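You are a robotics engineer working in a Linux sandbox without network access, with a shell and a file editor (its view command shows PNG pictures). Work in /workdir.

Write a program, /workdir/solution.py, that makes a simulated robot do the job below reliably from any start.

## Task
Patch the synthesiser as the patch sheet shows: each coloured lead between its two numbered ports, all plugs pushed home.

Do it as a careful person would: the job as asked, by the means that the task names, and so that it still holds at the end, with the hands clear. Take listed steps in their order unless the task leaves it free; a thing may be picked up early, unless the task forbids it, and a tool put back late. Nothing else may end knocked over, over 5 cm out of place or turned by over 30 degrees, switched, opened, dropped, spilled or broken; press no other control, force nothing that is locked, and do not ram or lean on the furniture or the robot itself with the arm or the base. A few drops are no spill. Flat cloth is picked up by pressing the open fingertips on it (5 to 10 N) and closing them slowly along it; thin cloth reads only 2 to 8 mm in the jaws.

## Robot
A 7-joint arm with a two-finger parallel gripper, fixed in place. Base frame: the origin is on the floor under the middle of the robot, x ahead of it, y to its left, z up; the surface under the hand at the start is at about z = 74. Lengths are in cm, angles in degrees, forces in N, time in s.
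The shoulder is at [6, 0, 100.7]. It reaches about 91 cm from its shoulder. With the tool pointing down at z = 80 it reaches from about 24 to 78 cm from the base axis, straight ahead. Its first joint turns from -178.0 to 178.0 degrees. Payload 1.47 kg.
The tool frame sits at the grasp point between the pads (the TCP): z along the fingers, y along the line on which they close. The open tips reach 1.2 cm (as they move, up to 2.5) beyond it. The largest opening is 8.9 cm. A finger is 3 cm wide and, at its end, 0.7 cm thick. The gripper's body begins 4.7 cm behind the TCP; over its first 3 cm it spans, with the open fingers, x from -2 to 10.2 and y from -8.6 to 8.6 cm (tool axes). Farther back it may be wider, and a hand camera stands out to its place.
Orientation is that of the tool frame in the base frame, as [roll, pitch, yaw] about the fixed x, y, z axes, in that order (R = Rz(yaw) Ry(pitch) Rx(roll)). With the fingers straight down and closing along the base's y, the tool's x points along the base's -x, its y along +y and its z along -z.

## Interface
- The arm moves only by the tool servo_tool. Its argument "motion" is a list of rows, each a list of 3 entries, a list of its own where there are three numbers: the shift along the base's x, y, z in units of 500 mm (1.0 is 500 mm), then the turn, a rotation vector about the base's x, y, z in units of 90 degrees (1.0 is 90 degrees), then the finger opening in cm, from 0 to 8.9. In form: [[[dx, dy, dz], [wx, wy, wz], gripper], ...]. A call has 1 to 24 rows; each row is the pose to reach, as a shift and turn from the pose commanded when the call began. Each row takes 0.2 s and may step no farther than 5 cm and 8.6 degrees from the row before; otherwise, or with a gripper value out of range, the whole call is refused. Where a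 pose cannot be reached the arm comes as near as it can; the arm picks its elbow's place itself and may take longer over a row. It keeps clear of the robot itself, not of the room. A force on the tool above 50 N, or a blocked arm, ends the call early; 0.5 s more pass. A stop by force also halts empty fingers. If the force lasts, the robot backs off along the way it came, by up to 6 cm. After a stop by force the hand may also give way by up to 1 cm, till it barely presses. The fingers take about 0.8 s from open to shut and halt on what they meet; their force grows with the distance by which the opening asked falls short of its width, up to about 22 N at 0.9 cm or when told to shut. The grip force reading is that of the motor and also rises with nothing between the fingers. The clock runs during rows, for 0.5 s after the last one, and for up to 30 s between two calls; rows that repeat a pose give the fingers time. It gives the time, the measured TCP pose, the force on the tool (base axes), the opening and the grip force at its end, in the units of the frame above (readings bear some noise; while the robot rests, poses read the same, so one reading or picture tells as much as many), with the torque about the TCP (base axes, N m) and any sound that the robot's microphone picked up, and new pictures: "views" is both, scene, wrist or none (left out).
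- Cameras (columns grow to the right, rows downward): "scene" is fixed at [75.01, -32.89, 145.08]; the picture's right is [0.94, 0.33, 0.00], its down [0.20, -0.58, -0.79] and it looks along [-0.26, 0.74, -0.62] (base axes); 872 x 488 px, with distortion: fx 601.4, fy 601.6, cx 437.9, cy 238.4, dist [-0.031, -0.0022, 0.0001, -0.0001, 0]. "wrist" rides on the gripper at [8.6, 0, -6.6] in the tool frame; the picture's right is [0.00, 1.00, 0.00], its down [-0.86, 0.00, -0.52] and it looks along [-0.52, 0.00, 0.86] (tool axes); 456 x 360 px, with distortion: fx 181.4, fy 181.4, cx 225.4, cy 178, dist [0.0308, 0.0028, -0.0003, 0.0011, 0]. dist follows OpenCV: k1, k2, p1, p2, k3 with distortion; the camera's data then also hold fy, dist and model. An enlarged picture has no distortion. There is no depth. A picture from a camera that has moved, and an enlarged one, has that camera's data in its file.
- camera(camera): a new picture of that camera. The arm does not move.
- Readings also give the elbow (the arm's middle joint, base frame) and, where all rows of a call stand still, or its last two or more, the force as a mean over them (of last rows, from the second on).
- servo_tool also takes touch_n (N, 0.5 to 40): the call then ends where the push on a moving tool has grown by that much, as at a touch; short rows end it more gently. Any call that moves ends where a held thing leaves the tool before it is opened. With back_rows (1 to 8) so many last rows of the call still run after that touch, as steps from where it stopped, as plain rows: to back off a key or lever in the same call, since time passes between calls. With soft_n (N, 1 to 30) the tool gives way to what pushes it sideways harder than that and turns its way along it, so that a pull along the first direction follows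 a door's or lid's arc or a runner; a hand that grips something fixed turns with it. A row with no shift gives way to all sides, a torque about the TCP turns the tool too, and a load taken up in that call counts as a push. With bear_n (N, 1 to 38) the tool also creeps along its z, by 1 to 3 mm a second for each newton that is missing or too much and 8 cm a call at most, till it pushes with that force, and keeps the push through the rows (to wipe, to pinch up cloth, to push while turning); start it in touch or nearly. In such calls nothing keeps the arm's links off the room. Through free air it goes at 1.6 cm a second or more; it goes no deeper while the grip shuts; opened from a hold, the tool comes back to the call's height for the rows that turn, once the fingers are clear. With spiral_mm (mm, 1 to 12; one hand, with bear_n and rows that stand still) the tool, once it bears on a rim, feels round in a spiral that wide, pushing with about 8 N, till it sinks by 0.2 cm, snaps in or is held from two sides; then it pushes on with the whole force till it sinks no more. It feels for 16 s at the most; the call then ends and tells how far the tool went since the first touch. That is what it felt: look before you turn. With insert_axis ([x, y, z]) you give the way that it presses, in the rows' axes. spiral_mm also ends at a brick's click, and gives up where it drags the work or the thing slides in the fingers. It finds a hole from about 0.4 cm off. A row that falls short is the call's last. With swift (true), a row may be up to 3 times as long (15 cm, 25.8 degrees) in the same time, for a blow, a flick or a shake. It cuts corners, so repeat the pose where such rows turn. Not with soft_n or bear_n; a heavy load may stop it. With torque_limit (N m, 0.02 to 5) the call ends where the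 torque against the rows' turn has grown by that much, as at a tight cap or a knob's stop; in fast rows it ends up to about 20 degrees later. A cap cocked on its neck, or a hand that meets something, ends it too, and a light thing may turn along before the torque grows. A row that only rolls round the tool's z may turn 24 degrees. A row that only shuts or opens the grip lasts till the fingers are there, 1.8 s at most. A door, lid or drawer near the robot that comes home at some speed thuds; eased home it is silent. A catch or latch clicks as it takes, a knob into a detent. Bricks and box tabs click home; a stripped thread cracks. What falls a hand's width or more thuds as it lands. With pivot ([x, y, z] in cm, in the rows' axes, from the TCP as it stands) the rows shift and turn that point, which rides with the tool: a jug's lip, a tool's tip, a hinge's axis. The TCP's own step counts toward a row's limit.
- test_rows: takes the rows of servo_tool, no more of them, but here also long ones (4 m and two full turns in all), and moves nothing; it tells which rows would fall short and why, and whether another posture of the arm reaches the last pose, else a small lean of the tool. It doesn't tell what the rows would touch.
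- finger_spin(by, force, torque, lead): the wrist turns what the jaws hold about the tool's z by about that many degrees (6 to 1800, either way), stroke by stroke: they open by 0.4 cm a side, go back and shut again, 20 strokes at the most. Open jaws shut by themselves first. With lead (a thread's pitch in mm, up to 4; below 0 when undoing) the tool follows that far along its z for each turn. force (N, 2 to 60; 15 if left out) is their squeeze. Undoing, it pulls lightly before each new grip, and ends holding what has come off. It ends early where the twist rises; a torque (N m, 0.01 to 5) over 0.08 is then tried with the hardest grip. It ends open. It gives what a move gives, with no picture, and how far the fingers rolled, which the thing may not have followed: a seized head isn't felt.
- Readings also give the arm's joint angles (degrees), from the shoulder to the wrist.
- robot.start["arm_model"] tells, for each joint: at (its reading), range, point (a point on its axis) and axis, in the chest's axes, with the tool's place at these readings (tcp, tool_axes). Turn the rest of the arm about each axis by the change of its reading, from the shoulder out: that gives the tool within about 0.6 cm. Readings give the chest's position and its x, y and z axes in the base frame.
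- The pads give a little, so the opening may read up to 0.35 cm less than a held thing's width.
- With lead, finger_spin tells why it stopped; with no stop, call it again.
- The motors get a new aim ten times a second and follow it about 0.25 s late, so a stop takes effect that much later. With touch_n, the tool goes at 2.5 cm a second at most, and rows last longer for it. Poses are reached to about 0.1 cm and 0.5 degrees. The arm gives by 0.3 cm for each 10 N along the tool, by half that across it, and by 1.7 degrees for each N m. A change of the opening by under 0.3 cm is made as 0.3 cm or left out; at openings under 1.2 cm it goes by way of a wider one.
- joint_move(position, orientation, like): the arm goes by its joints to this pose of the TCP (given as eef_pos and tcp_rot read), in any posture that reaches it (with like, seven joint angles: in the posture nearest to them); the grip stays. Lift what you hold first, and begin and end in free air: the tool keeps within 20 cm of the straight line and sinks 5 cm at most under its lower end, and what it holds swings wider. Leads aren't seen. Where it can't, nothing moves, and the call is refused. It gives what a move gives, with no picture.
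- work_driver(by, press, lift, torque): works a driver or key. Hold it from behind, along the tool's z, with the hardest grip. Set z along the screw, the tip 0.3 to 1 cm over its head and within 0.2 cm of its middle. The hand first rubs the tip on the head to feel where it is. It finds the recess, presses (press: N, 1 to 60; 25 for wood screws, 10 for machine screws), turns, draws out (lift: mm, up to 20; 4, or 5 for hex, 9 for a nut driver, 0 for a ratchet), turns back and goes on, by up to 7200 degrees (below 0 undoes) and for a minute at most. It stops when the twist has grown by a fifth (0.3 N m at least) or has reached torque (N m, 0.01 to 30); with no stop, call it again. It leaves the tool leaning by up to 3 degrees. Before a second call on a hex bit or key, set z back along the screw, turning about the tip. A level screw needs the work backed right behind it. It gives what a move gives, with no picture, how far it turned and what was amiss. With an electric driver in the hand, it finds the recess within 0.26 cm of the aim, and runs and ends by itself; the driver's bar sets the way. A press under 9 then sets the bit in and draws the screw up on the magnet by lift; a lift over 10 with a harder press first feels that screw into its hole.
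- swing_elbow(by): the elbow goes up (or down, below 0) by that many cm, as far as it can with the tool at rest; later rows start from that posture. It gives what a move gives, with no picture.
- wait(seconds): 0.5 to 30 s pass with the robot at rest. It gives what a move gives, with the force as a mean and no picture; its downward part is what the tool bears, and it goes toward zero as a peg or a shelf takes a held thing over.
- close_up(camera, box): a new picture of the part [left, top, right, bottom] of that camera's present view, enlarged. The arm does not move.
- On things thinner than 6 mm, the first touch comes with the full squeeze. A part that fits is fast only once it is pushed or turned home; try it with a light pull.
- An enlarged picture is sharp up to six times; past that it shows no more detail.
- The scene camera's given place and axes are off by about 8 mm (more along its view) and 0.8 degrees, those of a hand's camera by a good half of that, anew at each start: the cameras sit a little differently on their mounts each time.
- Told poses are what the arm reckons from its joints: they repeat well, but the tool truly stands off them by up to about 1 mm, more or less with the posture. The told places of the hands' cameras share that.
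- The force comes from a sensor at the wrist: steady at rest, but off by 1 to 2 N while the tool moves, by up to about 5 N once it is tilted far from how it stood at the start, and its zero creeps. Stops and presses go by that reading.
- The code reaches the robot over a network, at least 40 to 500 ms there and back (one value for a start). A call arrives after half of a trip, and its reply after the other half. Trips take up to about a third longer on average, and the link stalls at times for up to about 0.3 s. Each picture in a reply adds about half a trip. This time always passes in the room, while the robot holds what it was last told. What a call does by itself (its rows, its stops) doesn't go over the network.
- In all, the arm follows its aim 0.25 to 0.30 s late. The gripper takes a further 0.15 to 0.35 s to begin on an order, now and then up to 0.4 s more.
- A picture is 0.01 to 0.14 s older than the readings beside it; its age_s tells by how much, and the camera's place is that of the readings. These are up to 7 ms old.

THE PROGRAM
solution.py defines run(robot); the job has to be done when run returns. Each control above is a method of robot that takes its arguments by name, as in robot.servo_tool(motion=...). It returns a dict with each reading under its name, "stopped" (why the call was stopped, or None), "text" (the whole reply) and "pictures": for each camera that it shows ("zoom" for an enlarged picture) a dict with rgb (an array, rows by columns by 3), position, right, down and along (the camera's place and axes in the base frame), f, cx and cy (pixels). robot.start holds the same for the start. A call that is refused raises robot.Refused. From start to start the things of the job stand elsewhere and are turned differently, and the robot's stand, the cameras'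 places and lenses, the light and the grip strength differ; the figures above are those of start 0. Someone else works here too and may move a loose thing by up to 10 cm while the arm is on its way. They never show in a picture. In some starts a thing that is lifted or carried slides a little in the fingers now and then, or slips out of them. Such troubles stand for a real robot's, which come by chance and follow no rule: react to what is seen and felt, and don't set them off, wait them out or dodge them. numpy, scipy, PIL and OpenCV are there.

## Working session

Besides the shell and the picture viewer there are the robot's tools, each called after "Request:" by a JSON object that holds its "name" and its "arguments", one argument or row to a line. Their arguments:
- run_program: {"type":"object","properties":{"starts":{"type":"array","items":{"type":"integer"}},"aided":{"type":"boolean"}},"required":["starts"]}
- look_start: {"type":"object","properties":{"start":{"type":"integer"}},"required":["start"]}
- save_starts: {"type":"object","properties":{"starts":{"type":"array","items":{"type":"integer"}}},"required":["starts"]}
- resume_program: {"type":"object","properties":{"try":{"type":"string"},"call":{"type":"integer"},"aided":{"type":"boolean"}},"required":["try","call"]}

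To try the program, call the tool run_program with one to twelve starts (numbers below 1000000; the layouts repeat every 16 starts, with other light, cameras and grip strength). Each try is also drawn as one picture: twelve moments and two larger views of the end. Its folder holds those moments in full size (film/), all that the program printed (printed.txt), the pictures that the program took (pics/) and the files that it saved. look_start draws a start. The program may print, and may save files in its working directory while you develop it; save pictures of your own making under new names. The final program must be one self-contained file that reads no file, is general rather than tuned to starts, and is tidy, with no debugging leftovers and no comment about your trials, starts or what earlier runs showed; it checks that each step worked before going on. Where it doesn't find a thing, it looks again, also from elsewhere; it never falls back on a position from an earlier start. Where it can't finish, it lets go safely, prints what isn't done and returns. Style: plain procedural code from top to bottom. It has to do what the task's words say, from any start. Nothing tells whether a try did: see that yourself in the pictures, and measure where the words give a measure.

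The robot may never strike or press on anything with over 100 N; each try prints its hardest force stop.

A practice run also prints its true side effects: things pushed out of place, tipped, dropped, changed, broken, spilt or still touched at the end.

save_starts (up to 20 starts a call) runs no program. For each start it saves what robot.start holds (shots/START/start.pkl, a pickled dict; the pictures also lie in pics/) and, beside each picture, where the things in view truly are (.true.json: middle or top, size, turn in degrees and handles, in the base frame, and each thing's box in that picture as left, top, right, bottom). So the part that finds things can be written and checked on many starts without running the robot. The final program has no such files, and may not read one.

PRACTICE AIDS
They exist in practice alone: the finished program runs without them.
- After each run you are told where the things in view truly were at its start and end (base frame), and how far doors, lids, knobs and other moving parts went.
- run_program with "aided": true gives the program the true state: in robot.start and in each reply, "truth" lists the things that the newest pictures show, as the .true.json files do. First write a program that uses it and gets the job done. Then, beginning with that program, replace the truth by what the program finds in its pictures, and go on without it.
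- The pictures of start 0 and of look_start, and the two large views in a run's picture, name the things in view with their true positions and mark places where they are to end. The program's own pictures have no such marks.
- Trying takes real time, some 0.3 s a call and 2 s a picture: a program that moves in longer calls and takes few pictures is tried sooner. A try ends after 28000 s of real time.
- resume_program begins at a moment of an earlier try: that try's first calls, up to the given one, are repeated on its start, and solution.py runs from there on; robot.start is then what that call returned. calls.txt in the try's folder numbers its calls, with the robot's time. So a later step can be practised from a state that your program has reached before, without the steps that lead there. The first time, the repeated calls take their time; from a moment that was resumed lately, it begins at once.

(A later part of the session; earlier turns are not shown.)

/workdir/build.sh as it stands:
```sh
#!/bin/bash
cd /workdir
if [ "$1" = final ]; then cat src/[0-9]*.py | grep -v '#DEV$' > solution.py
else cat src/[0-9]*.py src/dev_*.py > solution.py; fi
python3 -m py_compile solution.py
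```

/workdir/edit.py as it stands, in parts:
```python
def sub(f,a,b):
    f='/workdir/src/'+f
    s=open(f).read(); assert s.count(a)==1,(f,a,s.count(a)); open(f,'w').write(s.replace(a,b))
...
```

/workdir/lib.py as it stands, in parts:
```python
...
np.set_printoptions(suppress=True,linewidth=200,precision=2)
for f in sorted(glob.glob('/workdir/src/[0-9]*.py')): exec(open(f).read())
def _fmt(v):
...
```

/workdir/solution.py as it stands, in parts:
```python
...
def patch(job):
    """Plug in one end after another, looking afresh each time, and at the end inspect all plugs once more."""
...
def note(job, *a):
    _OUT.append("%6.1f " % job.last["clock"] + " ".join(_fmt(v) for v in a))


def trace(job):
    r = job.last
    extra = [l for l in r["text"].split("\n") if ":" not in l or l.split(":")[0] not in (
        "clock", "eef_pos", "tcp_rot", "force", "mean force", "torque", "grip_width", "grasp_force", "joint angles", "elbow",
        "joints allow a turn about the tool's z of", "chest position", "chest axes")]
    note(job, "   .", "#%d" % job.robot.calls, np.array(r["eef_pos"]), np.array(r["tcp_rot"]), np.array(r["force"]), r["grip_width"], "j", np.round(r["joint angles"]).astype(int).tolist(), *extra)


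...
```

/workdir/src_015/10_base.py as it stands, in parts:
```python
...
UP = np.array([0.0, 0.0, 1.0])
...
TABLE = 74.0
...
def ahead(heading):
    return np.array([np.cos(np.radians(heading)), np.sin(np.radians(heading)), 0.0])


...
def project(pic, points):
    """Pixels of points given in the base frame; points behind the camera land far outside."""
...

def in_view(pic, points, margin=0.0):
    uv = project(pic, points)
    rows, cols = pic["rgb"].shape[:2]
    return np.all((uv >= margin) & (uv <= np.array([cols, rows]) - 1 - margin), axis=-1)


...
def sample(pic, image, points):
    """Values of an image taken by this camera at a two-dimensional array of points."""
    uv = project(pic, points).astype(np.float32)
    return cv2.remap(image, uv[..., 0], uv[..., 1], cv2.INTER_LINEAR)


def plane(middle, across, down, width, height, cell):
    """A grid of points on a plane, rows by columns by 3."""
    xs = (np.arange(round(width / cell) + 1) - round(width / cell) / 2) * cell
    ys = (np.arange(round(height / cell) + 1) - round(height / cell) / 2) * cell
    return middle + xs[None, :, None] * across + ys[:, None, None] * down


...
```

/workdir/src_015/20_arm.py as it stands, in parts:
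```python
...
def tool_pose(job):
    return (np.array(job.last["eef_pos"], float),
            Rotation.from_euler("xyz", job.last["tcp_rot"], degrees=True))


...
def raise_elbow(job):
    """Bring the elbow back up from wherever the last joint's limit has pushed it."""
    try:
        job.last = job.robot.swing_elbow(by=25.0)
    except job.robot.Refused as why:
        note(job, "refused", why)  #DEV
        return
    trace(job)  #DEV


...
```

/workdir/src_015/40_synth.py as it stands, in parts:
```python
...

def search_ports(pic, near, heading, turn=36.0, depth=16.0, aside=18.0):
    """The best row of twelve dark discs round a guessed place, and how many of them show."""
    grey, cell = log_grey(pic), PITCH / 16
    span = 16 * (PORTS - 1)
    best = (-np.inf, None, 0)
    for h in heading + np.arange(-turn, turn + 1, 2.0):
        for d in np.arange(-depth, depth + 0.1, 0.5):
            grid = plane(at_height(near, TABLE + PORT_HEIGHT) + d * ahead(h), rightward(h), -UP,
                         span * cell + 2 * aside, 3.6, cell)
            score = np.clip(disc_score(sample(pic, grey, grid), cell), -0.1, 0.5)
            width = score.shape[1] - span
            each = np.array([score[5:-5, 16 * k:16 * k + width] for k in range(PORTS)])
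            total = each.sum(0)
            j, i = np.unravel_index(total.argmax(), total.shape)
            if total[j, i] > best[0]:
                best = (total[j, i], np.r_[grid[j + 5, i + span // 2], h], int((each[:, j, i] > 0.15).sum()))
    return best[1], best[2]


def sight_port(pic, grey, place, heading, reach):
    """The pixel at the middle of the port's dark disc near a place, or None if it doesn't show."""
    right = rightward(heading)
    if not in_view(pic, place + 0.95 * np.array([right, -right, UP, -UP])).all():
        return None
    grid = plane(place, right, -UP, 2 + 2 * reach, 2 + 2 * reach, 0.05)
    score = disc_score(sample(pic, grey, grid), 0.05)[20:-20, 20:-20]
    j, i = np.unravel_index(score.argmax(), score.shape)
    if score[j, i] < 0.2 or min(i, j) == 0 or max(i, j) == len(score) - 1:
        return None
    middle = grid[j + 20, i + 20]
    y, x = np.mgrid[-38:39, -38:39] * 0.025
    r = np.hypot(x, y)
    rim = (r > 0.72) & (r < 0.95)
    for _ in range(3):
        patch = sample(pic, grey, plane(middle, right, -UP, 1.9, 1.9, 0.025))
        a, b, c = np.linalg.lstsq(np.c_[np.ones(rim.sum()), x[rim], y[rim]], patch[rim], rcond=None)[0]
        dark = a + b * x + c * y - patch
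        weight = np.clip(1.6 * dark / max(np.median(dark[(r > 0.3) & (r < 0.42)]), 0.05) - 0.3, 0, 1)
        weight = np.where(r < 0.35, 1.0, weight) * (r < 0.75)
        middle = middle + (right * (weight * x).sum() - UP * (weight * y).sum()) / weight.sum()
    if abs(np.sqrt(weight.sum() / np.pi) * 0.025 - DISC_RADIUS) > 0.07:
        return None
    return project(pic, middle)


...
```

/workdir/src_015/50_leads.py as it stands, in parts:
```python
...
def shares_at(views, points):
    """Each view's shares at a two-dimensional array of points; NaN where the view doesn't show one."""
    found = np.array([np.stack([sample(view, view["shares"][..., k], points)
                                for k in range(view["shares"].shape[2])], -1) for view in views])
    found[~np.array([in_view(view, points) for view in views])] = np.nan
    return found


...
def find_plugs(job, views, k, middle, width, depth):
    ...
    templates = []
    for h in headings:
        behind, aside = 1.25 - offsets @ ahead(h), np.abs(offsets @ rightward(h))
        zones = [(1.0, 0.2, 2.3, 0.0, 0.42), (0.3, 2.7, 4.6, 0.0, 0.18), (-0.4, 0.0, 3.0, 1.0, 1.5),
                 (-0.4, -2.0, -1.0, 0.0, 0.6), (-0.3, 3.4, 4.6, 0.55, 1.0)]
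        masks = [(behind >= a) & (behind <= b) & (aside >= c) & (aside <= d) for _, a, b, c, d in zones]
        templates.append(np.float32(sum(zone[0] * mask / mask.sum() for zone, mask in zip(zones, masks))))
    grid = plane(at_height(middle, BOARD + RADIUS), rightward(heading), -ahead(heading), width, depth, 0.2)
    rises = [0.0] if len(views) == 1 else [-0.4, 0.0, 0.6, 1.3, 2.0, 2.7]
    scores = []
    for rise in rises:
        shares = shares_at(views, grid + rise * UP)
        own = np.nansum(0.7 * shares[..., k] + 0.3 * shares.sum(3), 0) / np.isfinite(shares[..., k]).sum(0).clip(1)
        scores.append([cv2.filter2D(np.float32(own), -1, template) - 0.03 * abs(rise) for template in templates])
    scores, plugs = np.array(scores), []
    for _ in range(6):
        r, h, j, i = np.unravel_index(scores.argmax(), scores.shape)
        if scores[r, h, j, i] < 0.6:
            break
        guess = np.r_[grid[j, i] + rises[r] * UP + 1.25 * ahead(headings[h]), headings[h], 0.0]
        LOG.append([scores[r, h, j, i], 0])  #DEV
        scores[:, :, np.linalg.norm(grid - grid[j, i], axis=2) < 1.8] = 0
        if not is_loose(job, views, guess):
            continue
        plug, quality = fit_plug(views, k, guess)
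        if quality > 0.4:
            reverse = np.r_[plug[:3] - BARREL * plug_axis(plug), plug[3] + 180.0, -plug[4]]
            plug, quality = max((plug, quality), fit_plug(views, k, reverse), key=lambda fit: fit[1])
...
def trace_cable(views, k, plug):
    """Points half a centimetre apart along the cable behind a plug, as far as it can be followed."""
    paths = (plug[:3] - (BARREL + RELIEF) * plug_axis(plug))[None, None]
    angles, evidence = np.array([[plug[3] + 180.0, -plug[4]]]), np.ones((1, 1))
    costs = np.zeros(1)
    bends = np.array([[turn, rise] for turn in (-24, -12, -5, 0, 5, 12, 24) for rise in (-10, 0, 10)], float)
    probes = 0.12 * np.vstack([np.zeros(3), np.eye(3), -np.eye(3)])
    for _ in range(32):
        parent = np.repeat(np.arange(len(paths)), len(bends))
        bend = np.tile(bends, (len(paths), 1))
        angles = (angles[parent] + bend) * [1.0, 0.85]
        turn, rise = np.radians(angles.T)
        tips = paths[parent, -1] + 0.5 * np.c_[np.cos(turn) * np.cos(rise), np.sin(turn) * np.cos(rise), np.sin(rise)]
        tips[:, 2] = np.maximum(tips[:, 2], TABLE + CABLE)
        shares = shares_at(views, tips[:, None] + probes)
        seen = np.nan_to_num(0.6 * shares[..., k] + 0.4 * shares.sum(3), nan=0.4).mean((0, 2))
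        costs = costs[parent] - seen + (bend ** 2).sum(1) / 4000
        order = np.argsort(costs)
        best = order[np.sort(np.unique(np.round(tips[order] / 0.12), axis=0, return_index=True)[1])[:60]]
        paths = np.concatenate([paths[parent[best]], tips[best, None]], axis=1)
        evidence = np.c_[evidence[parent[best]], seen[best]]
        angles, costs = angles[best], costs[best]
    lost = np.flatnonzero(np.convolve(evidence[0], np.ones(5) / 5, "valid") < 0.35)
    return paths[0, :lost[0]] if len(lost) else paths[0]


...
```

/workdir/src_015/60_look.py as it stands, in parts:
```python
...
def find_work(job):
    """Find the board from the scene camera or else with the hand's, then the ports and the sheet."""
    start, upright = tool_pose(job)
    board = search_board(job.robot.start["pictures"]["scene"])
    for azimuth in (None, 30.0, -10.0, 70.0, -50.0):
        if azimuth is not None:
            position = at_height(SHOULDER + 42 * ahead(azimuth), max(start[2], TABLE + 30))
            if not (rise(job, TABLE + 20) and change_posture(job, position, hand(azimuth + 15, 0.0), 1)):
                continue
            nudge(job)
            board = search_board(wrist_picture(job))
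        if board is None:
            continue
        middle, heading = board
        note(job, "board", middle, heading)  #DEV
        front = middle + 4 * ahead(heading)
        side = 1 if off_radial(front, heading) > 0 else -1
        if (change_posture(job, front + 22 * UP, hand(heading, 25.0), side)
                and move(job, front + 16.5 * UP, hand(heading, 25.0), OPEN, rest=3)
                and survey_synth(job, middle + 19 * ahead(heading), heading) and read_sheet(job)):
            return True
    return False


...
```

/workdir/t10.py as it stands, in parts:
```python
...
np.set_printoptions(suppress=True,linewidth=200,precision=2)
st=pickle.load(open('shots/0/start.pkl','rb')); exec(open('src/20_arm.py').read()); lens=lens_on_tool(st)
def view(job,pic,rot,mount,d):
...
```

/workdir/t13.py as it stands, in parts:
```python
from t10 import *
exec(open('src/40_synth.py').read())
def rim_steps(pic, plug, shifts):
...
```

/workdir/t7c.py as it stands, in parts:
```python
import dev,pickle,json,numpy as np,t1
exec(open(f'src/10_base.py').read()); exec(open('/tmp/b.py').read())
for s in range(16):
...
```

View /workdir/runs/015_start26/film.png

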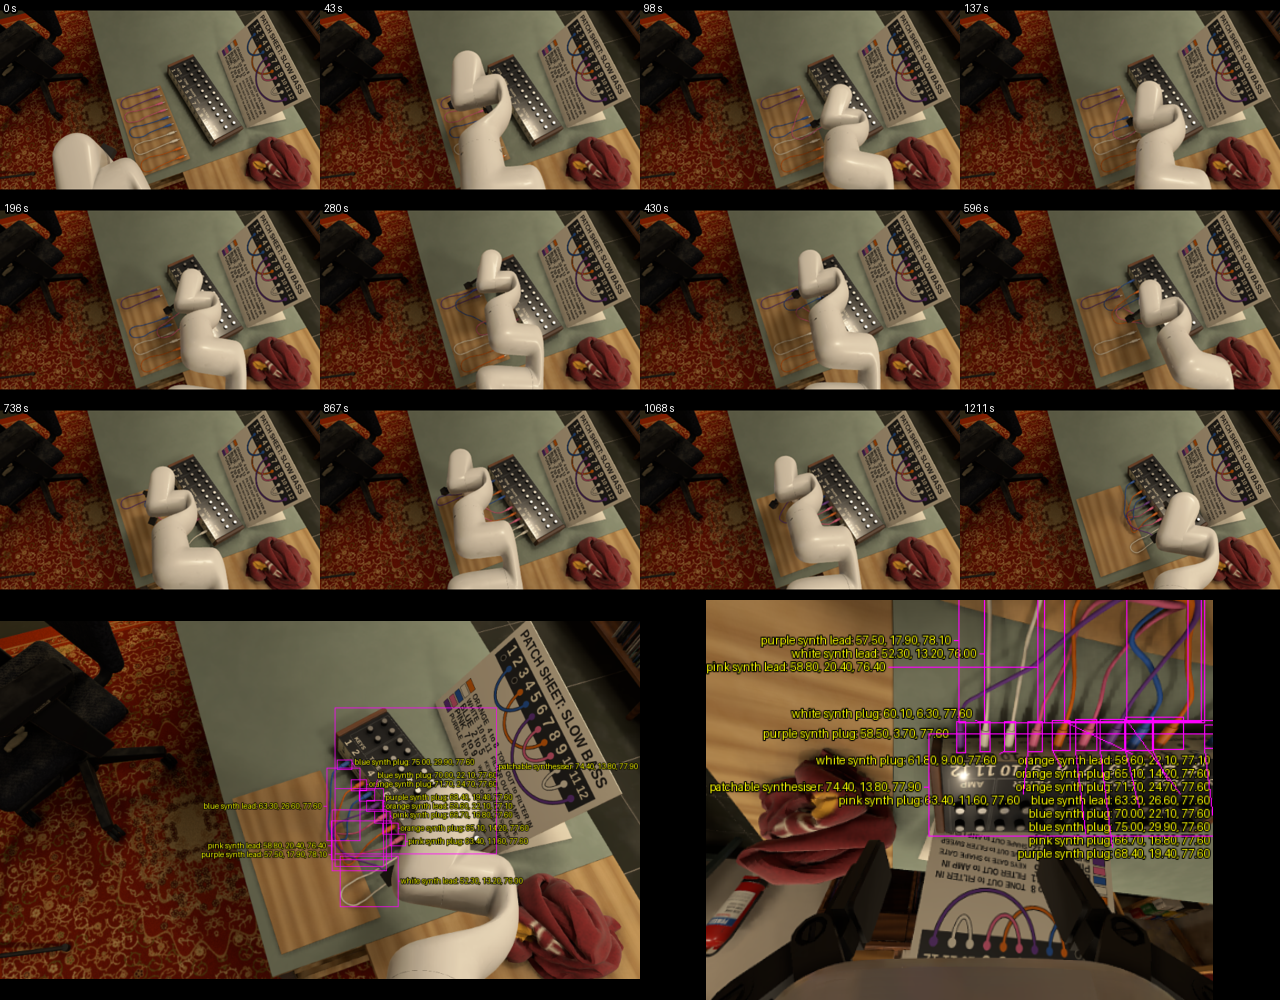

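```bash
cd /workdir && ./build.sh final && cat > lint.py <<'EOF'
import ast,re,builtins
src=open('solution.py').read(); t=ast.parse(src)
loads=[n.id for n in ast.walk(t) if isinstance(n,ast.Name) and isinstance(n.ctx,ast.Load)]
top=set()
for n in t.body:
    if isinstance(n,ast.FunctionDef): top.add(n.name)
    elif isinstance(n,ast.Assign):
        for x in ast.walk(n):
            if isinstance(x,ast.Name) and isinstance(x.ctx,ast.Store) and x.id.isupper(): top.add(x.id)
    elif isinstance(n,(ast.Import,ast.ImportFrom)):
        for a in n.names: top.add(a.asname or a.name)
print('unused top:',[n for n in top if n not in loads])
for f in t.body:
    if not isinstance(f,ast.FunctionDef): continue
    st={n.id for n in ast.walk(f) if isinstance(n,ast.Name) and isinstance(n.ctx,ast.Store)}|{a.arg for n in ast.walk(f) if isinstance(n,ast.arguments) for a in n.args+[x for x in (n.kwarg,n.vararg) if x]}
    st|={n.name for n in ast.walk(f) if isinstance(n,ast.FunctionDef) and n is not f}|{n.name for n in ast.walk(f) if isinstance(n,ast.ExceptHandler) and n.name}
    ld={n.id for n in ast.walk(f) if isinstance(n,ast.Name) and isinstance(n.ctx,ast.Load)}
    if st-ld-{'_'}: print(f.name,'unused',st-ld-{'_'})
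    if ld-st-top-set(dir(builtins)): print(f.name,'undefined',ld-st-top-set(dir(builtins)))
    if st&top: print(f.name,'shadows',st&top)
    # defaults never overridden
    names=[a.arg for a in f.args.args]; nd=len(f.args.defaults)
    calls=[c for c in ast.walk(t) if isinstance(c,ast.Call) and isinstance(c.func,ast.Name) and c.func.id==f.name]
    for i,a in list(enumerate(names))[len(names)-nd:] if nd else []:
        if not any(len(c.args)>i or any(isinstance(x,ast.Starred) for x in c.args) or any(k.arg==a for k in c.keywords) for c in calls): print(f.name,'default never overridden',a)
L=src.split('\n')
for i,l in enumerate(L):
    if len(l)>120: print('long',i+1)
    if l!=l.rstrip(): print('trailing',i+1)
    if l.startswith('def ') and not (L[i-1]=='' and (L[i-2].startswith('# --') or (L[i-2]=='' and L[i-3]!=''))): print('spacing',i+1,l)
    if l.startswith('# --') and not (L[i-1]==L[i-2]=='' and L[i-3]!=''): print('spacing',i+1,l)
print(len(L),'lines; end:',repr(src[-40:]))
EOF
python3 lint.py; grep -n "#" solution.py
```

```text
unused top: ['run']
in_view default never overridden margin
raise_elbow unused {'why'}
change_posture unused {'why'}
search_ports default never overridden turn
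search_ports default never overridden depth
search_ports default never overridden aside
sight_port shadows {'patch'}
find_plugs shadows {'rise'}
trace_cable shadows {'rise'}
find_work unused {'upright'}
spacing 565 # ---------------------------------------------------------------- seeing leads and plugs
1376 lines; end: 's are patched and all plugs are home.")\n'
61:# ---------------------------------------------------------------- geometry
155:# ---------------------------------------------------------------- moving and taking pictures
292:# ---------------------------------------------------------------- the board with the leads
317:# ---------------------------------------------------------------- the patch sheet
389:# ---------------------------------------------------------------- the synthesiser's row of ports
565:# ---------------------------------------------------------------- seeing leads and plugs
802:# ---------------------------------------------------------------- looking round
951:# ---------------------------------------------------------------- handling plugs and cables
1239:# ---------------------------------------------------------------- the job
```

```bash
cd /workdir && cat > /tmp/e3.py <<'EOF'
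from edit import *
import re,glob
sub('10_base.py','''def in_view(pic, points, margin=0.0):
    uv = project(pic, points)
    rows, cols = pic["rgb"].shape[:2]
    return np.all((uv >= margin) & (uv <= np.array([cols, rows]) - 1 - margin), axis=-1)
''','''def in_view(pic, points):
    uv = project(pic, points)
    rows, cols = pic["rgb"].shape[:2]
    return np.all((uv >= 0) & (uv <= [cols - 1, rows - 1]), axis=-1)
''')
sub('20_arm.py','''    except job.robot.Refused as why:
        note(job, "refused", why)  #DEV
        return
    trace(job)  #DEV
''','''    except job.robot.Refused:
        note(job, "refused elbow")  #DEV
        return
    trace(job)  #DEV
''')
sub('20_arm.py','''    except job.robot.Refused as why:
        note(job, "refused", why)  #DEV
        return False
''','''    except job.robot.Refused:
        note(job, "refused posture")  #DEV
        return False
''')
sub('40_synth.py','def search_ports(pic, near, heading, turn=36.0, depth=16.0, aside=18.0):','def search_ports(pic, near, heading):')
sub('40_synth.py','''    for h in heading + np.arange(-turn, turn + 1, 2.0):
        for d in np.arange(-depth, depth + 0.1, 0.5):''','''    for h in heading + np.arange(-36.0, 37.0, 2.0):
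        for d in np.arange(-16.0, 16.1, 0.5):''')
sub('40_synth.py','span * cell + 2 * aside, 3.6, cell)','span * cell + 36.0, 3.6, cell)')
sub('40_synth.py','patch = sample(pic, grey, plane(middle','face = sample(pic, grey, plane(middle')
sub('40_synth.py','y[rim]], patch[rim], rcond','y[rim]], face[rim], rcond')
sub('40_synth.py','c * y - patch','c * y - face')
sub('50_leads.py','rises = [0.0] if','heights = [0.0] if')
sub('50_leads.py','''    for rise in rises:
        shares = shares_at(views, grid + rise * UP)''','''    for height in heights:
        shares = shares_at(views, grid + height * UP)''')
sub('50_leads.py','0.03 * abs(rise)','0.03 * abs(height)')
sub('50_leads.py','rises[r] * UP','heights[r] * UP')
sub('50_leads.py','[[turn, rise] for turn in (-24, -12, -5, 0, 5, 12, 24) for rise in (-10, 0, 10)]','[[turn, dip] for turn in (-24, -12, -5, 0, 5, 12, 24) for dip in (-10, 0, 10)]')
sub('50_leads.py','turn, rise = np.radians(angles.T)','yaw, pitch = np.radians(angles.T)')
sub('50_leads.py','np.c_[np.cos(turn) * np.cos(rise), np.sin(turn) * np.cos(rise), np.sin(rise)]','np.c_[np.cos(yaw) * np.cos(pitch), np.sin(yaw) * np.cos(pitch), np.sin(pitch)]')
sub('60_look.py','    start, upright = tool_pose(job)\n','    height = max(tool_pose(job)[0][2], TABLE + 30)\n')
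sub('60_look.py','42 * ahead(azimuth), max(start[2], TABLE + 30))','42 * ahead(azimuth), height)')
for f in sorted(glob.glob('/workdir/src/[0-9]*.py')):
    s=open(f).read().rstrip('\n')+'\n'+('' if '90_run' in f else '\n\n'); open(f,'w').write(s)
EOF
PYTHONPATH=. python3 /tmp/e3.py && ./build.sh final && python3 lint.py; grep -n -i "dev\|note(\|LOG\|stash\|trace(job\|keep(" solution.py
```

```text
unused top: ['run']
1375 lines; end: 's are patched and all plugs are home.")\n'
145:def log_grey(pic):
146:    return np.log(pic["rgb"].astype(np.float32).mean(2) + 8)
150:    """Colour without its brightness: the logarithms of red and of blue over green."""
151:    logs = np.log(np.asarray(rgb, np.float32) + 4)
152:    return logs[..., [0, 2]] - logs[..., [1]]
300:    streaks = lit & (cv2.morphologyEx(shade[..., 1], cv2.MORPH_TOPHAT, np.ones((7, 7), np.uint8)) > 0.3)
321:    grey = cv2.GaussianBlur(log_grey(pic), (0, 0), 0.6)
329:            mask = cv2.morphologyEx(mask, cv2.MORPH_CLOSE, np.ones((1, int(length / 30) * 2 + 1), np.uint8))
330:            mask = cv2.morphologyEx(mask, cv2.MORPH_OPEN, np.ones((3, int(length / 16) * 2 + 1), np.uint8))
408:    grey, cell = log_grey(pic), PITCH / 16
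453:    grey = log_grey(pic)
501:    score = cv2.matchTemplate(sample(pic, log_grey(pic), grid), np.float32(bright / bright.sum() - dark / dark.sum()),
515:    grey = log_grey(pic)
591:    grey = np.log(rgb.mean(2) + 4)
598:    shares = cv2.morphologyEx(np.float32(shares[..., :-2]), cv2.MORPH_OPEN,
795:    logs = np.log(cv2.GaussianBlur(pic["rgb"].astype(np.float32), (0, 0), 0.8) + 8)
796:    steps = sample(pic, logs, rims - 0.06 * axis) - sample(pic, logs, rims + 0.06 * axis)
861:            job.lettering = lettering(pic, log_grey(pic), synth)
945:        if sight_port(pic, log_grey(pic), place, heading, 0.4) is not None:
```

```bash
cd /workdir && ./build.sh && rm -rf src_016 && cp -r src src_016 && ls runs/015_start26 && cat depth.py
```

```text
calls.txt
film
film.png
out.txt
pics
pics.pkl
printed.txt
solution.py
"""true depth of seated plugs against the row's median line: depth.py run..."""
from lib import *
for name in sys.argv[1:]:
    job,P,S=load_run(name)
    e=[e for e in P if e['truth'] and e['by']=='overview'][-1]
    T=[t for t in e['truth'] if 'plug' in t['name'] and t['centre'][2]>77]
    Sy=e['synth']; C=np.array([t['centre'] for t in T])-Sy[:3]
    r,d=C@rightward(Sy[3]),C@ahead(Sy[3])
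    o=np.argsort(r); r,d=r[o],d[o]
    c=least_squares(lambda v:v[0]+v[1]*r-d,[-1,0],loss='cauchy',f_scale=0.02).x
    print(name,'%.2f'%c[0],' '.join('%d:%.2f'%(round(a/3.1+6.5),c[0]+c[1]*a-b) for a,b in zip(r,d)))
```

Request:
{"name": "run_program", "arguments": {
  "starts": [160,161,162,163,164,165,166,167,168,169,171,175]
}}

```text
start 160: the program ran to its end; ended at 891 s after 585 calls; force stops 0; side effects: none; picture: runs/016_start160/film.png
truly, at the start (base frame, cm): orange synth lead middle [61.2, 13.5, 74.7]; orange synth plug middle [70.2, 18.9, 74.9], turned 131.0 degrees; orange synth plug middle [67.8, 21.7, 74.9], turned 131.0 degrees; white synth lead middle [56.3, 19.0, 74.7]; white synth plug middle [65.3, 24.4, 74.9], turned 131.0 degrees; white synth plug middle [62.9, 27.2, 74.9], turned 131.0 degrees; blue synth lead middle [51.4, 24.6, 74.7]; blue synth plug middle [60.5, 30.0, 74.9], turned 131.0 degrees; blue synth plug middle [58.0, 32.8, 74.9], turned 131.0 degrees; pink synth lead middle [46.5, 30.2, 74.7]; pink synth plug middle [55.6, 35.6, 74.9], turned 131.0 degrees; pink synth plug middle [53.2, 38.4, 74.9], turned 131.0 degrees; purple synth lead middle [41.7, 35.8, 74.7]; purple synth plug middle [50.7, 41.2, 74.9], turned 131.0 degrees; purple synth plug middle [48.3, 44.0, 74.9], turned 131.0 degrees
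truly, at the end (base frame, cm): orange synth lead middle [56.0, 32.1, 76.2]; orange synth plug middle [57.0, 43.0, 77.6], turned 138.0 degrees; orange synth plug middle [66.1, 34.7, 77.6], turned 138.0 degrees; white synth lead middle [64.4, 22.6, 75.9]; white synth plug middle [73.0, 28.5, 77.6], turned 138.0 degrees; white synth plug middle [70.7, 30.5, 77.6], turned 138.0 degrees; blue synth lead middle [54.5, 35.6, 76.2]; blue synth plug middle [59.3, 41.0, 77.6], turned 138.0 degrees; pink synth lead middle [59.4, 27.1, 75.8]; pink synth plug middle [68.4, 32.6, 77.6], turned 138.0 degrees; pink synth plug middle [63.9, 36.8, 77.6], turned 138.0 degrees; purple synth lead middle [61.9, 26.0, 76.4]; purple synth plug middle [75.3, 26.4, 77.6], turned 138.0 degrees; purple synth plug middle [61.6, 38.9, 77.6], turned 138.0 degrees; patchable synthesiser middle [68.2, 43.8, 77.9], turned -42.0 degrees; lead board middle [53.5, 26.4, 74.2], turned 131.0 degrees
All leads are patched and all plugs are home.

start 161: the program ran to its end; ended at 6223 s after 4376 calls; force stops 0; side effects: none; picture: runs/016_start161/film.png
truly, at the start (base frame, cm): orange synth lead middle [60.9, -1.7, 74.7]; orange synth plug middle [69.5, 4.3, 74.9], turned 135.0 degrees; orange synth plug middle [66.9, 6.9, 74.9], turned 135.0 degrees; white synth lead middle [55.7, 3.4, 74.7]; white synth plug middle [64.3, 9.5, 74.9], turned 135.0 degrees; white synth plug middle [61.7, 12.1, 74.9], turned 135.0 degrees; blue synth lead middle [50.4, 8.7, 74.7]; blue synth plug middle [59.1, 14.7, 74.9], turned 135.0 degrees; blue synth plug middle [56.5, 17.4, 74.9], turned 135.0 degrees; pink synth lead middle [45.2, 14.0, 74.7]; pink synth plug middle [53.8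, 20.0, 74.9], turned 135.0 degrees; pink synth plug middle [51.2, 22.6, 74.9], turned 135.0 degrees; purple synth lead middle [40.0, 19.2, 74.7]; purple synth plug middle [48.6, 25.2, 74.9], turned 135.0 degrees; purple synth plug middle [46.0, 27.8, 74.9], turned 135.0 degrees; lead board middle [52.3, 10.6, 74.2], turned 135.0 degrees
truly, at the end (base frame, cm): orange synth lead middle [61.0, -4.8, 74.6]; orange synth plug middle [69.1, 3.8, 75.0], turned 141.0 degrees; orange synth plug middle [62.7, 4.5, 75.0], turned 149.0 degrees; white synth lead middle [53.3, -1.0, 74.7]; white synth plug middle [60.3, 6.9, 74.9], turned 148.0 degrees; white synth plug middle [58.5, 7.8, 75.0], turned 137.0 degrees; blue synth lead middle [49.6, 6.1, 74.7]; blue synth plug middle [57.7, 13.8, 75.0], turned 140.0 degrees; blue synth plug middle [53.1, 15.6, 75.0], turned 146.0 degrees; pink synth lead middle [38.5, 10.1, 74.2]; pink synth plug middle [47.3, 9.5, 75.0], turned 120.0 degrees; pink synth plug middle [48.4, 17.8, 75.0], turned 121.0 degrees; purple synth lead middle [33.0, 20.6, 74.5]; purple synth plug middle [42.4, 20.9, 75.0], turned 113.0 degrees; purple synth plug middle [43.4, 25.2, 75.0], turned 107.0 degrees; lead board middle [52.4, 10.6, 74.2], turned 135.0 degrees
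Not done. Ports without their plug: [2, 4, 5, 6, 7, 8, 9, 10, 11, 12]; plugs not seen to be home: [].

start 162: the program ran to its end; ended at 876 s after 627 calls; force stops 0; side effects: none; picture: runs/016_start162/film.png
truly, at the start (base frame, cm): orange synth lead middle [56.5, 11.4, 74.7]; orange synth plug middle [65.2, 17.3, 74.9], turned 134.0 degrees; orange synth plug middle [62.6, 20.0, 74.9], turned 134.0 degrees; white synth lead middle [51.3, 16.7, 74.7]; white synth plug middle [60.0, 22.6, 74.9], turned 134.0 degrees; white synth plug middle [57.4, 25.3, 74.9], turned 134.0 degrees; blue synth lead middle [46.1, 22.0, 74.7]; blue synth plug middle [54.8, 27.9, 74.9], turned 134.0 degrees; blue synth plug middle [52.2, 30.6, 74.9], turned 134.0 degrees; pink synth lead middle [40.9, 27.3, 74.7]; pink synth plug middle [49.7, 33.2, 74.9], turned 134.0 degrees; pink synth plug middle [47.1, 35.9, 74.9], turned 134.0 degrees; purple synth lead middle [35.8, 32.6, 74.7]; purple synth plug middle [44.5, 38.5, 74.9], turned 134.0 degrees; purple synth plug middle [41.9, 41.2, 74.9], turned 134.0 degrees
truly, at the end (base frame, cm): orange synth lead middle [52.2, 28.7, 76.4]; orange synth plug middle [52.5, 40.9, 77.6], turned 136.0 degrees; orange synth plug middle [61.3, 32.2, 77.6], turned 135.0 degrees; white synth lead middle [57.7, 23.3, 76.0]; white synth plug middle [67.8, 25.6, 77.6], turned 134.0 degrees; white synth plug middle [65.7, 27.8, 77.6], turned 135.0 degrees; blue synth lead middle [45.4, 34.1, 75.8]; blue synth plug middle [54.7, 38.8, 77.6], turned 135.0 degrees; blue synth plug middle [48.2, 45.3, 77.6], turned 135.0 degrees; pink synth lead middle [52.5, 28.5, 75.9]; pink synth plug middle [63.5, 30.0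, 77.6], turned 135.0 degrees; pink synth plug middle [59.1, 34.4, 77.6], turned 135.0 degrees; purple synth lead middle [56.6, 24.1, 76.3]; purple synth plug middle [70.0, 23.4, 77.6], turned 135.0 degrees; purple synth plug middle [56.9, 36.6, 77.6], turned 135.0 degrees; patchable synthesiser middle [63.7, 41.2, 77.9], turned -45.0 degrees
All leads are patched and all plugs are home.

start 163: the program ran to its end; ended at 1215 s after 687 calls; force stops 0; side effects: none; picture: runs/016_start163/film.png
truly, at the start (base frame, cm): orange synth lead middle [44.3, 36.8, 74.7]; orange synth plug middle [46.2, 47.2, 74.9], turned 180.0 degrees; orange synth plug middle [42.5, 47.2, 74.9], turned 180.0 degrees; white synth lead middle [36.9, 36.8, 74.7]; white synth plug middle [38.8, 47.2, 74.9], turned 180.0 degrees; white synth plug middle [35.1, 47.2, 74.9], turned 180.0 degrees; blue synth lead middle [29.5, 36.8, 74.7]; blue synth plug middle [31.4, 47.2, 74.9], turned 180.0 degrees; blue synth plug middle [27.7, 47.2, 74.9], turned 180.0 degrees; pink synth lead middle [22.1, 36.8, 74.7]; pink synth plug middle [24.0, 47.2, 74.9], turned 180.0 degrees; pink synth plug middle [20.3, 47.2, 74.9], turned 180.0 degrees; purple synth lead middle [14.7, 36.8, 74.7]; purple synth plug middle [16.6, 47.2, 74.9], turned 180.0 degrees; purple synth plug middle [12.9, 47.2, 74.9], turned 180.0 degrees; lead board middle [29.5, 39.5, 74.2], turned 180.0 degrees
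truly, at the end (base frame, cm): orange synth lead middle [19.5, 51.8, 76.2]; orange synth plug middle [14.1, 60.3, 77.6], turned -180.0 degrees; orange synth plug middle [26.5, 60.2, 77.6], turned 179.0 degrees; white synth lead middle [32.9, 50.0, 75.9]; white synth plug middle [35.8, 60.1, 77.6], turned 179.0 degrees; white synth plug middle [32.7, 60.1, 77.6], turned 179.0 degrees; blue synth lead middle [12.4, 51.3, 75.9]; blue synth plug middle [7.9, 60.4, 77.6], turned 180.0 degrees; blue synth plug middle [17.2, 60.3, 77.6], turned 179.0 degrees; pink synth lead middle [26.5, 50.0, 75.9]; pink synth plug middle [29.6, 60.1, 77.6], turned 179.0 degrees; pink synth plug middle [23.4, 60.2, 77.6], turned 179.0 degrees; purple synth lead middle [29.3, 50.9, 76.3]; purple synth plug middle [38.9, 60.1, 77.6], turned 179.0 degrees; purple synth plug middle [20.3, 60.2, 77.6], turned 180.0 degrees; patchable synthesiser middle [21.9, 68.3, 77.9], turned -1.0 degrees
All leads are patched and all plugs are home.

start 164: the program ran to its end; ended at 942 s after 613 calls; force stops 0; side effects: none; picture: runs/016_start164/film.png
truly, at the start (base frame, cm): orange synth lead middle [53.8, 5.3, 74.7]; orange synth plug middle [62.5, 11.3, 74.9], turned 135.0 degrees; orange synth plug middle [59.9, 14.0, 74.9], turned 135.0 degrees; white synth lead middle [48.6, 10.5, 74.7]; white synth plug middle [57.2, 16.6, 74.9], turned 135.0 degrees; white synth plug middle [54.6, 19.2, 74.9], turned 135.0 degrees; blue synth lead middle [43.3, 15.8, 74.7]; blue synth plug middle [52.0, 21.8, 74.9], turned 135.0 degrees; blue synth plug middle [49.4, 24.4, 74.9], turned 135.0 degrees; pink synth lead middle [38.1, 21.0, 74.7]; pink synth plug middle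 [46.8, 27.0, 74.9], turned 135.0 degrees; pink synth plug middle [44.2, 29.7, 74.9], turned 135.0 degrees; purple synth lead middle [32.9, 26.3, 74.7]; purple synth plug middle [41.5, 32.3, 74.9], turned 135.0 degrees; purple synth plug middle [38.9, 34.9, 74.9], turned 135.0 degrees; lead board middle [45.3, 17.7, 74.2], turned 135.0 degrees
truly, at the end (base frame, cm): orange synth lead middle [42.1, 31.0, 76.5]; orange synth plug middle [45.2, 42.0, 77.6], turned 125.0 degrees; orange synth plug middle [52.2, 31.8, 77.6], turned 124.0 degrees; white synth lead middle [47.6, 20.5, 75.9]; white synth plug middle [57.5, 24.1, 77.6], turned 124.0 degrees; white synth plug middle [55.7, 26.7, 77.6], turned 124.0 degrees; blue synth lead middle [37.0, 37.8, 75.8]; blue synth plug middle [41.7, 47.1, 77.6], turned 125.0 degrees; blue synth plug middle [47.0, 39.5, 77.6], turned 124.0 degrees; pink synth lead middle [43.5, 26.5, 76.0]; pink synth plug middle [54.0, 29.2, 77.6], turned 124.0 degrees; pink synth plug middle [50.5, 34.3, 77.6], turned 124.0 degrees; purple synth lead middle [46.4, 24.0, 76.1]; purple synth plug middle [59.2, 21.6, 77.6], turned 124.0 degrees; purple synth plug middle [48.7, 36.9, 77.6], turned 125.0 degrees; lead board middle [45.3, 17.7, 74.2], turned 135.0 degrees
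All leads are patched and all plugs are home.

start 165: the program ran to its end; ended at 1152 s after 757 calls; force stops 0; side effects: none; picture: runs/016_start165/film.png
truly, at the start (base frame, cm): orange synth lead middle [60.9, -1.7, 74.7]; orange synth plug middle [69.5, 4.3, 74.9], turned 135.0 degrees; orange synth plug middle [66.9, 6.9, 74.9], turned 135.0 degrees; white synth lead middle [55.7, 3.4, 74.7]; white synth plug middle [64.3, 9.5, 74.9], turned 135.0 degrees; white synth plug middle [61.7, 12.1, 74.9], turned 135.0 degrees; blue synth lead middle [50.4, 8.7, 74.7]; blue synth plug middle [59.1, 14.7, 74.9], turned 135.0 degrees; blue synth plug middle [56.5, 17.4, 74.9], turned 135.0 degrees; pink synth lead middle [45.2, 14.0, 74.7]; pink synth plug middle [53.8, 20.0, 74.9], turned 135.0 degrees; pink synth plug middle [51.2, 22.6, 74.9], turned 135.0 degrees; purple synth lead middle [40.0, 19.2, 74.7]; purple synth plug middle [48.6, 25.2, 74.9], turned 135.0 degrees; purple synth plug middle [46.0, 27.8, 74.9], turned 135.0 degrees
truly, at the end (base frame, cm): orange synth lead middle [51.9, 20.2, 76.3]; orange synth plug middle [53.1, 29.9, 77.6], turned 144.0 degrees; orange synth plug middle [63.1, 22.5, 77.6], turned 143.0 degrees; white synth lead middle [63.3, 9.6, 75.8]; white synth plug middle [70.5, 17.0, 77.6], turned 143.0 degrees; white synth plug middle [68.0, 18.8, 77.6], turned 143.0 degrees; blue synth lead middle [48.5, 21.7, 75.8]; blue synth plug middle [55.6, 28.1, 77.6], turned 143.0 degrees; blue synth plug middle [48.1, 33.6, 77.6], turned 144.0 degrees; pink synth lead middle [57.1, 14.3, 75.9]; pink synth plug middle [65.6, 20.7, 77.6], turned 143.0 degrees; pink synth plug middle [60.6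, 24.4, 77.6], turned 143.0 degrees; purple synth lead middle [59.4, 14.0, 76.3]; purple synth plug middle [73.0, 15.1, 77.6], turned 143.0 degrees; purple synth plug middle [58.1, 26.2, 77.6], turned 144.0 degrees; patchable synthesiser middle [64.2, 31.8, 77.9], turned -37.0 degrees
All leads are patched and all plugs are home.

start 166: the program ran to its end; ended at 1438 s after 947 calls; force stops 0; side effects: none; picture: runs/016_start166/film.png
truly, at the start (base frame, cm): orange synth lead middle [60.9, 12.4, 74.7]; orange synth plug middle [69.5, 18.4, 74.9], turned 135.0 degrees; orange synth plug middle [66.9, 21.0, 74.9], turned 135.0 degrees; white synth lead middle [55.7, 17.6, 74.7]; white synth plug middle [64.3, 23.7, 74.9], turned 135.0 degrees; white synth plug middle [61.7, 26.3, 74.9], turned 135.0 degrees; blue synth lead middle [50.4, 22.9, 74.7]; blue synth plug middle [59.1, 28.9, 74.9], turned 135.0 degrees; blue synth plug middle [56.5, 31.5, 74.9], turned 135.0 degrees; pink synth lead middle [45.2, 28.1, 74.7]; pink synth plug middle [53.8, 34.1, 74.9], turned 135.0 degrees; pink synth plug middle [51.2, 36.7, 74.9], turned 135.0 degrees; purple synth lead middle [40.0, 33.3, 74.7]; purple synth plug middle [48.6, 39.4, 74.9], turned 135.0 degrees; purple synth plug middle [46.0, 42.0, 74.9], turned 135.0 degrees; lead board middle [52.3, 24.7, 74.2], turned 135.0 degrees
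truly, at the end (base frame, cm): orange synth lead middle [54.9, 37.8, 76.2]; orange synth plug middle [57.7, 48.0, 77.6], turned 131.0 degrees; orange synth plug middle [65.8, 38.7, 77.6], turned 131.0 degrees; white synth lead middle [62.6, 26.9, 76.0]; white synth plug middle [71.9, 31.7, 77.6], turned 131.0 degrees; white synth plug middle [69.9, 34.0, 77.6], turned 131.0 degrees; blue synth lead middle [51.7, 40.8, 76.1]; blue synth plug middle [59.7, 45.7, 77.6], turned 131.0 degrees; blue synth plug middle [53.6, 52.7, 77.6], turned 131.0 degrees; pink synth lead middle [58.1, 32.1, 75.9]; pink synth plug middle [67.9, 36.3, 77.6], turned 131.0 degrees; pink synth plug middle [63.8, 41.0, 77.6], turned 131.0 degrees; purple synth lead middle [60.9, 30.1, 76.4]; purple synth plug middle [73.9, 29.3, 77.6], turned 131.0 degrees; purple synth plug middle [61.8, 43.3, 77.6], turned 131.0 degrees; patchable synthesiser middle [68.9, 47.5, 77.9], turned -49.0 degrees
All leads are patched and all plugs are home.

start 167: the program ran to its end; ended at 1610 s after 926 calls; force stops 0; side effects: none; picture: runs/016_start167/film.png
truly, at the start (base frame, cm): orange synth lead middle [60.9, -1.7, 74.7]; orange synth plug middle [69.5, 4.3, 74.9], turned 135.0 degrees; orange synth plug middle [66.9, 6.9, 74.9], turned 135.0 degrees; white synth lead middle [55.7, 3.4, 74.7]; white synth plug middle [64.3, 9.5, 74.9], turned 135.0 degrees; white synth plug middle [61.7, 12.1, 74.9], turned 135.0 degrees; blue synth lead middle [50.4, 8.7, 74.7]; blue synth plug middle [59.1, 14.7, 74.9], turned 135.0 degrees; blue synth plug middle [56.5, 17.4, 74.9], turned 135.0 degrees; pink synth lead middle [45.2, 14.0, 74.7]; pink synth plug middle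 [53.8, 20.0, 74.9], turned 135.0 degrees; pink synth plug middle [51.2, 22.6, 74.9], turned 135.0 degrees; purple synth lead middle [40.0, 19.2, 74.7]; purple synth plug middle [48.6, 25.2, 74.9], turned 135.0 degrees; purple synth plug middle [46.0, 27.8, 74.9], turned 135.0 degrees
truly, at the end (base frame, cm): orange synth lead middle [55.1, 27.1, 76.1]; orange synth plug middle [57.2, 36.9, 77.6], turned 135.0 degrees; orange synth plug middle [66.0, 28.1, 77.6], turned 135.0 degrees; white synth lead middle [63.9, 15.7, 75.9]; white synth plug middle [72.5, 21.5, 77.6], turned 135.0 degrees; white synth plug middle [70.3, 23.7, 77.6], turned 135.0 degrees; blue synth lead middle [50.1, 31.2, 75.9]; blue synth plug middle [52.8, 41.3, 77.6], turned 135.0 degrees; blue synth plug middle [59.4, 34.7, 77.6], turned 135.0 degrees; pink synth lead middle [59.0, 20.7, 75.9]; pink synth plug middle [68.2, 25.9, 77.6], turned 135.0 degrees; pink synth plug middle [63.8, 30.3, 77.6], turned 135.0 degrees; purple synth lead middle [61.7, 19.3, 76.4]; purple synth plug middle [74.7, 19.3, 77.6], turned 135.0 degrees; purple synth plug middle [61.6, 32.5, 77.6], turned 135.0 degrees; patchable synthesiser middle [68.4, 37.1, 77.9], turned -45.0 degrees
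All leads are patched and all plugs are home.

start 168: the program ran to its end; ended at 940 s after 609 calls; force stops 0; side effects: none; picture: runs/016_start168/film.png
truly, at the start (base frame, cm): orange synth lead middle [31.9, -39.3, 74.7]; orange synth plug middle [42.2, -41.1, 74.9], turned 90.0 degrees; orange synth plug middle [42.2, -37.4, 74.9], turned 90.0 degrees; white synth lead middle [31.8, -31.9, 74.7]; white synth plug middle [42.2, -33.7, 74.9], turned 90.0 degrees; white synth plug middle [42.2, -30.0, 74.9], turned 90.0 degrees; blue synth lead middle [31.8, -24.5, 74.7]; blue synth plug middle [42.2, -26.3, 74.9], turned 90.0 degrees; blue synth plug middle [42.2, -22.6, 74.9], turned 90.0 degrees; pink synth lead middle [31.8, -17.1, 74.7]; pink synth plug middle [42.2, -18.9, 74.9], turned 90.0 degrees; pink synth plug middle [42.2, -15.2, 74.9], turned 90.0 degrees; purple synth lead middle [31.8, -9.7, 74.7]; purple synth plug middle [42.2, -11.5, 74.9], turned 90.0 degrees; purple synth plug middle [42.2, -7.8, 74.9], turned 90.0 degrees; patchable synthesiser middle [59.2, -18.7, 77.9], turned -79.0 degrees
truly, at the end (base frame, cm): orange synth lead middle [43.5, -21.3, 76.6]; orange synth plug middle [49.8, -12.7, 77.6], turned 102.0 degrees; orange synth plug middle [52.3, -24.9, 77.6], turned 102.0 degrees; white synth lead middle [43.9, -34.5, 75.9]; white synth plug middle [54.2, -34.0, 77.6], turned 102.0 degrees; white synth plug middle [53.6, -30.9, 77.6], turned 101.0 degrees; blue synth lead middle [44.2, -17.4, 76.4]; blue synth plug middle [50.4, -15.7, 77.6], turned 102.0 degrees; blue synth plug middle [48.6, -6.7, 77.6], turned 102.0 degrees; pink synth lead middle [43.0, -28.3, 75.8]; pink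 synth plug middle [52.9, -27.9, 77.6], turned 102.0 degrees; pink synth plug middle [51.7, -21.8, 77.6], turned 102.0 degrees; purple synth lead middle [43.9, -28.6, 76.2]; purple synth plug middle [54.8, -37.0, 77.6], turned 101.0 degrees; purple synth plug middle [51.1, -18.8, 77.6], turned 102.0 degrees; patchable synthesiser middle [59.3, -18.7, 77.9], turned -78.0 degrees
All leads are patched and all plugs are home.

start 169: the program ran to its end; ended at 1267 s after 718 calls; force stops 0; side effects: none; picture: runs/016_start169/film.png
truly, at the start (base frame, cm): orange synth lead middle [60.9, 5.3, 74.7]; orange synth plug middle [69.5, 11.3, 74.9], turned 135.0 degrees; orange synth plug middle [66.9, 14.0, 74.9], turned 135.0 degrees; white synth lead middle [55.7, 10.5, 74.7]; white synth plug middle [64.3, 16.6, 74.9], turned 135.0 degrees; white synth plug middle [61.7, 19.2, 74.9], turned 135.0 degrees; blue synth lead middle [50.4, 15.8, 74.7]; blue synth plug middle [59.1, 21.8, 74.9], turned 135.0 degrees; blue synth plug middle [56.5, 24.4, 74.9], turned 135.0 degrees; pink synth lead middle [45.2, 21.0, 74.7]; pink synth plug middle [53.8, 27.0, 74.9], turned 135.0 degrees; pink synth plug middle [51.2, 29.7, 74.9], turned 135.0 degrees; purple synth lead middle [40.0, 26.3, 74.7]; purple synth plug middle [48.6, 32.3, 74.9], turned 135.0 degrees; purple synth plug middle [46.0, 34.9, 74.9], turned 135.0 degrees; lead board middle [52.3, 17.7, 74.2], turned 135.0 degrees
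truly, at the end (base frame, cm): orange synth lead middle [54.0, 28.9, 76.3]; orange synth plug middle [53.3, 38.7, 77.6], turned 153.0 degrees; orange synth plug middle [64.2, 32.9, 77.6], turned 152.0 degrees; white synth lead middle [66.4, 20.3, 75.8]; white synth plug middle [72.4, 28.6, 77.6], turned 152.0 degrees; white synth plug middle [69.7, 30.0, 77.6], turned 152.0 degrees; blue synth lead middle [48.9, 30.0, 75.8]; blue synth plug middle [56.0, 37.3, 77.6], turned 152.0 degrees; pink synth lead middle [59.5, 23.9, 75.9]; pink synth plug middle [67.0, 31.5, 77.6], turned 152.0 degrees; pink synth plug middle [61.5, 34.4, 77.6], turned 152.0 degrees; purple synth lead middle [62.0, 23.9, 76.3]; purple synth plug middle [75.2, 27.1, 77.6], turned 152.0 degrees; purple synth plug middle [58.7, 35.8, 77.6], turned 152.0 degrees; patchable synthesiser middle [63.9, 42.3, 77.9], turned -28.0 degrees; lead board middle [52.3, 17.7, 74.2], turned 135.0 degrees
All leads are patched and all plugs are home.

start 171: the program ran to its end; ended at 1092 s after 680 calls; force stops 0; side effects: none; picture: runs/016_start171/film.png
truly, at the start (base frame, cm): orange synth lead middle [60.9, -1.7, 74.7]; orange synth plug middle [69.5, 4.3, 74.9], turned 135.0 degrees; orange synth plug middle [66.9, 6.9, 74.9], turned 135.0 degrees; white synth lead middle [55.7, 3.4, 74.7]; white synth plug middle [64.3, 9.5, 74.9], turned 135.0 degrees; white synth plug middle [61.7, 12.1, 74.9], turned 135.0 degrees; blue synth lead middle [50.4, 8.7, 74.7]; blue synth plug middle [59.1, 14.7, 74.9], turned 135.0 degrees; blue synth plug middle [56.5, 17.4, 74.9], turned 135.0 degrees; pink synth lead middle [45.2, 14.0, 74.7]; pink synth plug middle [53.8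, 20.0, 74.9], turned 135.0 degrees; pink synth plug middle [51.2, 22.6, 74.9], turned 135.0 degrees; purple synth lead middle [40.0, 19.2, 74.7]; purple synth plug middle [48.6, 25.2, 74.9], turned 135.0 degrees; purple synth plug middle [46.0, 27.8, 74.9], turned 135.0 degrees; lead board middle [52.3, 10.6, 74.2], turned 135.0 degrees
truly, at the end (base frame, cm): orange synth lead middle [52.2, 24.6, 76.3]; orange synth plug middle [56.5, 34.4, 77.6], turned 122.0 degrees; orange synth plug middle [63.0, 23.9, 77.6], turned 121.0 degrees; white synth lead middle [57.6, 14.3, 76.0]; white synth plug middle [67.9, 15.9, 77.6], turned 122.0 degrees; white synth plug middle [66.3, 18.6, 77.6], turned 122.0 degrees; blue synth lead middle [48.1, 30.6, 75.9]; blue synth plug middle [53.2, 39.7, 77.6], turned 122.0 degrees; blue synth plug middle [58.1, 31.8, 77.6], turned 122.0 degrees; pink synth lead middle [54.3, 18.6, 75.9]; pink synth plug middle [64.7, 21.2, 77.6], turned 122.0 degrees; pink synth plug middle [61.4, 26.5, 77.6], turned 122.0 degrees; purple synth lead middle [56.8, 16.4, 76.3]; purple synth plug middle [69.6, 13.3, 77.6], turned 122.0 degrees; purple synth plug middle [59.8, 29.1, 77.6], turned 122.0 degrees; lead board middle [52.3, 10.6, 74.2], turned 135.0 degrees
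All leads are patched and all plugs are home.

start 175: the program ran to its end; ended at 854 s after 622 calls; force stops 0; side effects: none; picture: runs/016_start175/film.png
truly, at the start (base frame, cm): orange synth lead middle [33.5, 32.3, 74.7]; orange synth plug middle [43.9, 30.8, 74.9], turned 92.0 degrees; orange synth plug middle [43.7, 34.4, 74.9], turned 92.0 degrees; white synth lead middle [33.2, 39.6, 74.7]; white synth plug middle [43.6, 38.2, 74.9], turned 92.0 degrees; white synth plug middle [43.5, 41.8, 74.9], turned 92.0 degrees; blue synth lead middle [33.0, 47.1, 74.7]; blue synth plug middle [43.4, 45.5, 74.9], turned 92.0 degrees; blue synth plug middle [43.3, 49.2, 74.9], turned 92.0 degrees; pink synth lead middle [32.7, 54.5, 74.7]; pink synth plug middle [43.1, 52.9, 74.9], turned 92.0 degrees; pink synth plug middle [43.0, 56.6, 74.9], turned 92.0 degrees; purple synth lead middle [32.5, 61.9, 74.7]; purple synth plug middle [42.9, 60.3, 74.9], turned 92.0 degrees; purple synth plug middle [42.8, 64.0, 74.9], turned 92.0 degrees; lead board middle [35.6, 47.1, 74.2], turned 92.0 degrees
truly, at the end (base frame, cm): orange synth lead middle [41.0, 51.5, 76.7]; orange synth plug middle [49.5, 45.5, 77.6], turned 93.0 degrees; orange synth plug middle [48.9, 57.9, 77.6], turned -86.0 degrees; white synth lead middle [39.8, 38.7, 75.8]; white synth plug middle [49.9, 36.2, 77.6], turned 93.0 degrees; white synth plug middle [49.7, 39.3, 77.6], turned 92.0 degrees; blue synth lead middle [41.3, 54.8, 76.2]; blue synth plug middle [49.0, 54.8, 77.6], turned 93.0 degrees; pink synth lead middle [39.3, 45.6, 75.7]; pink synth plug middle [49.6, 42.4, 77.6], turned 93.0 degrees; pink synth plug middle [49.3, 48.6, 77.6], turned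 93.0 degrees; purple synth lead middle [41.9, 44.6, 76.6]; purple synth plug middle [49.2, 51.7, 77.6], turned 92.0 degrees; purple synth plug middle [50.0, 33.1, 77.6], turned 93.0 degrees; patchable synthesiser middle [57.3, 50.5, 77.9], turned -87.0 degrees; lead board middle [35.6, 47.1, 74.2], turned 92.0 degrees
All leads are patched and all plugs are home.
```

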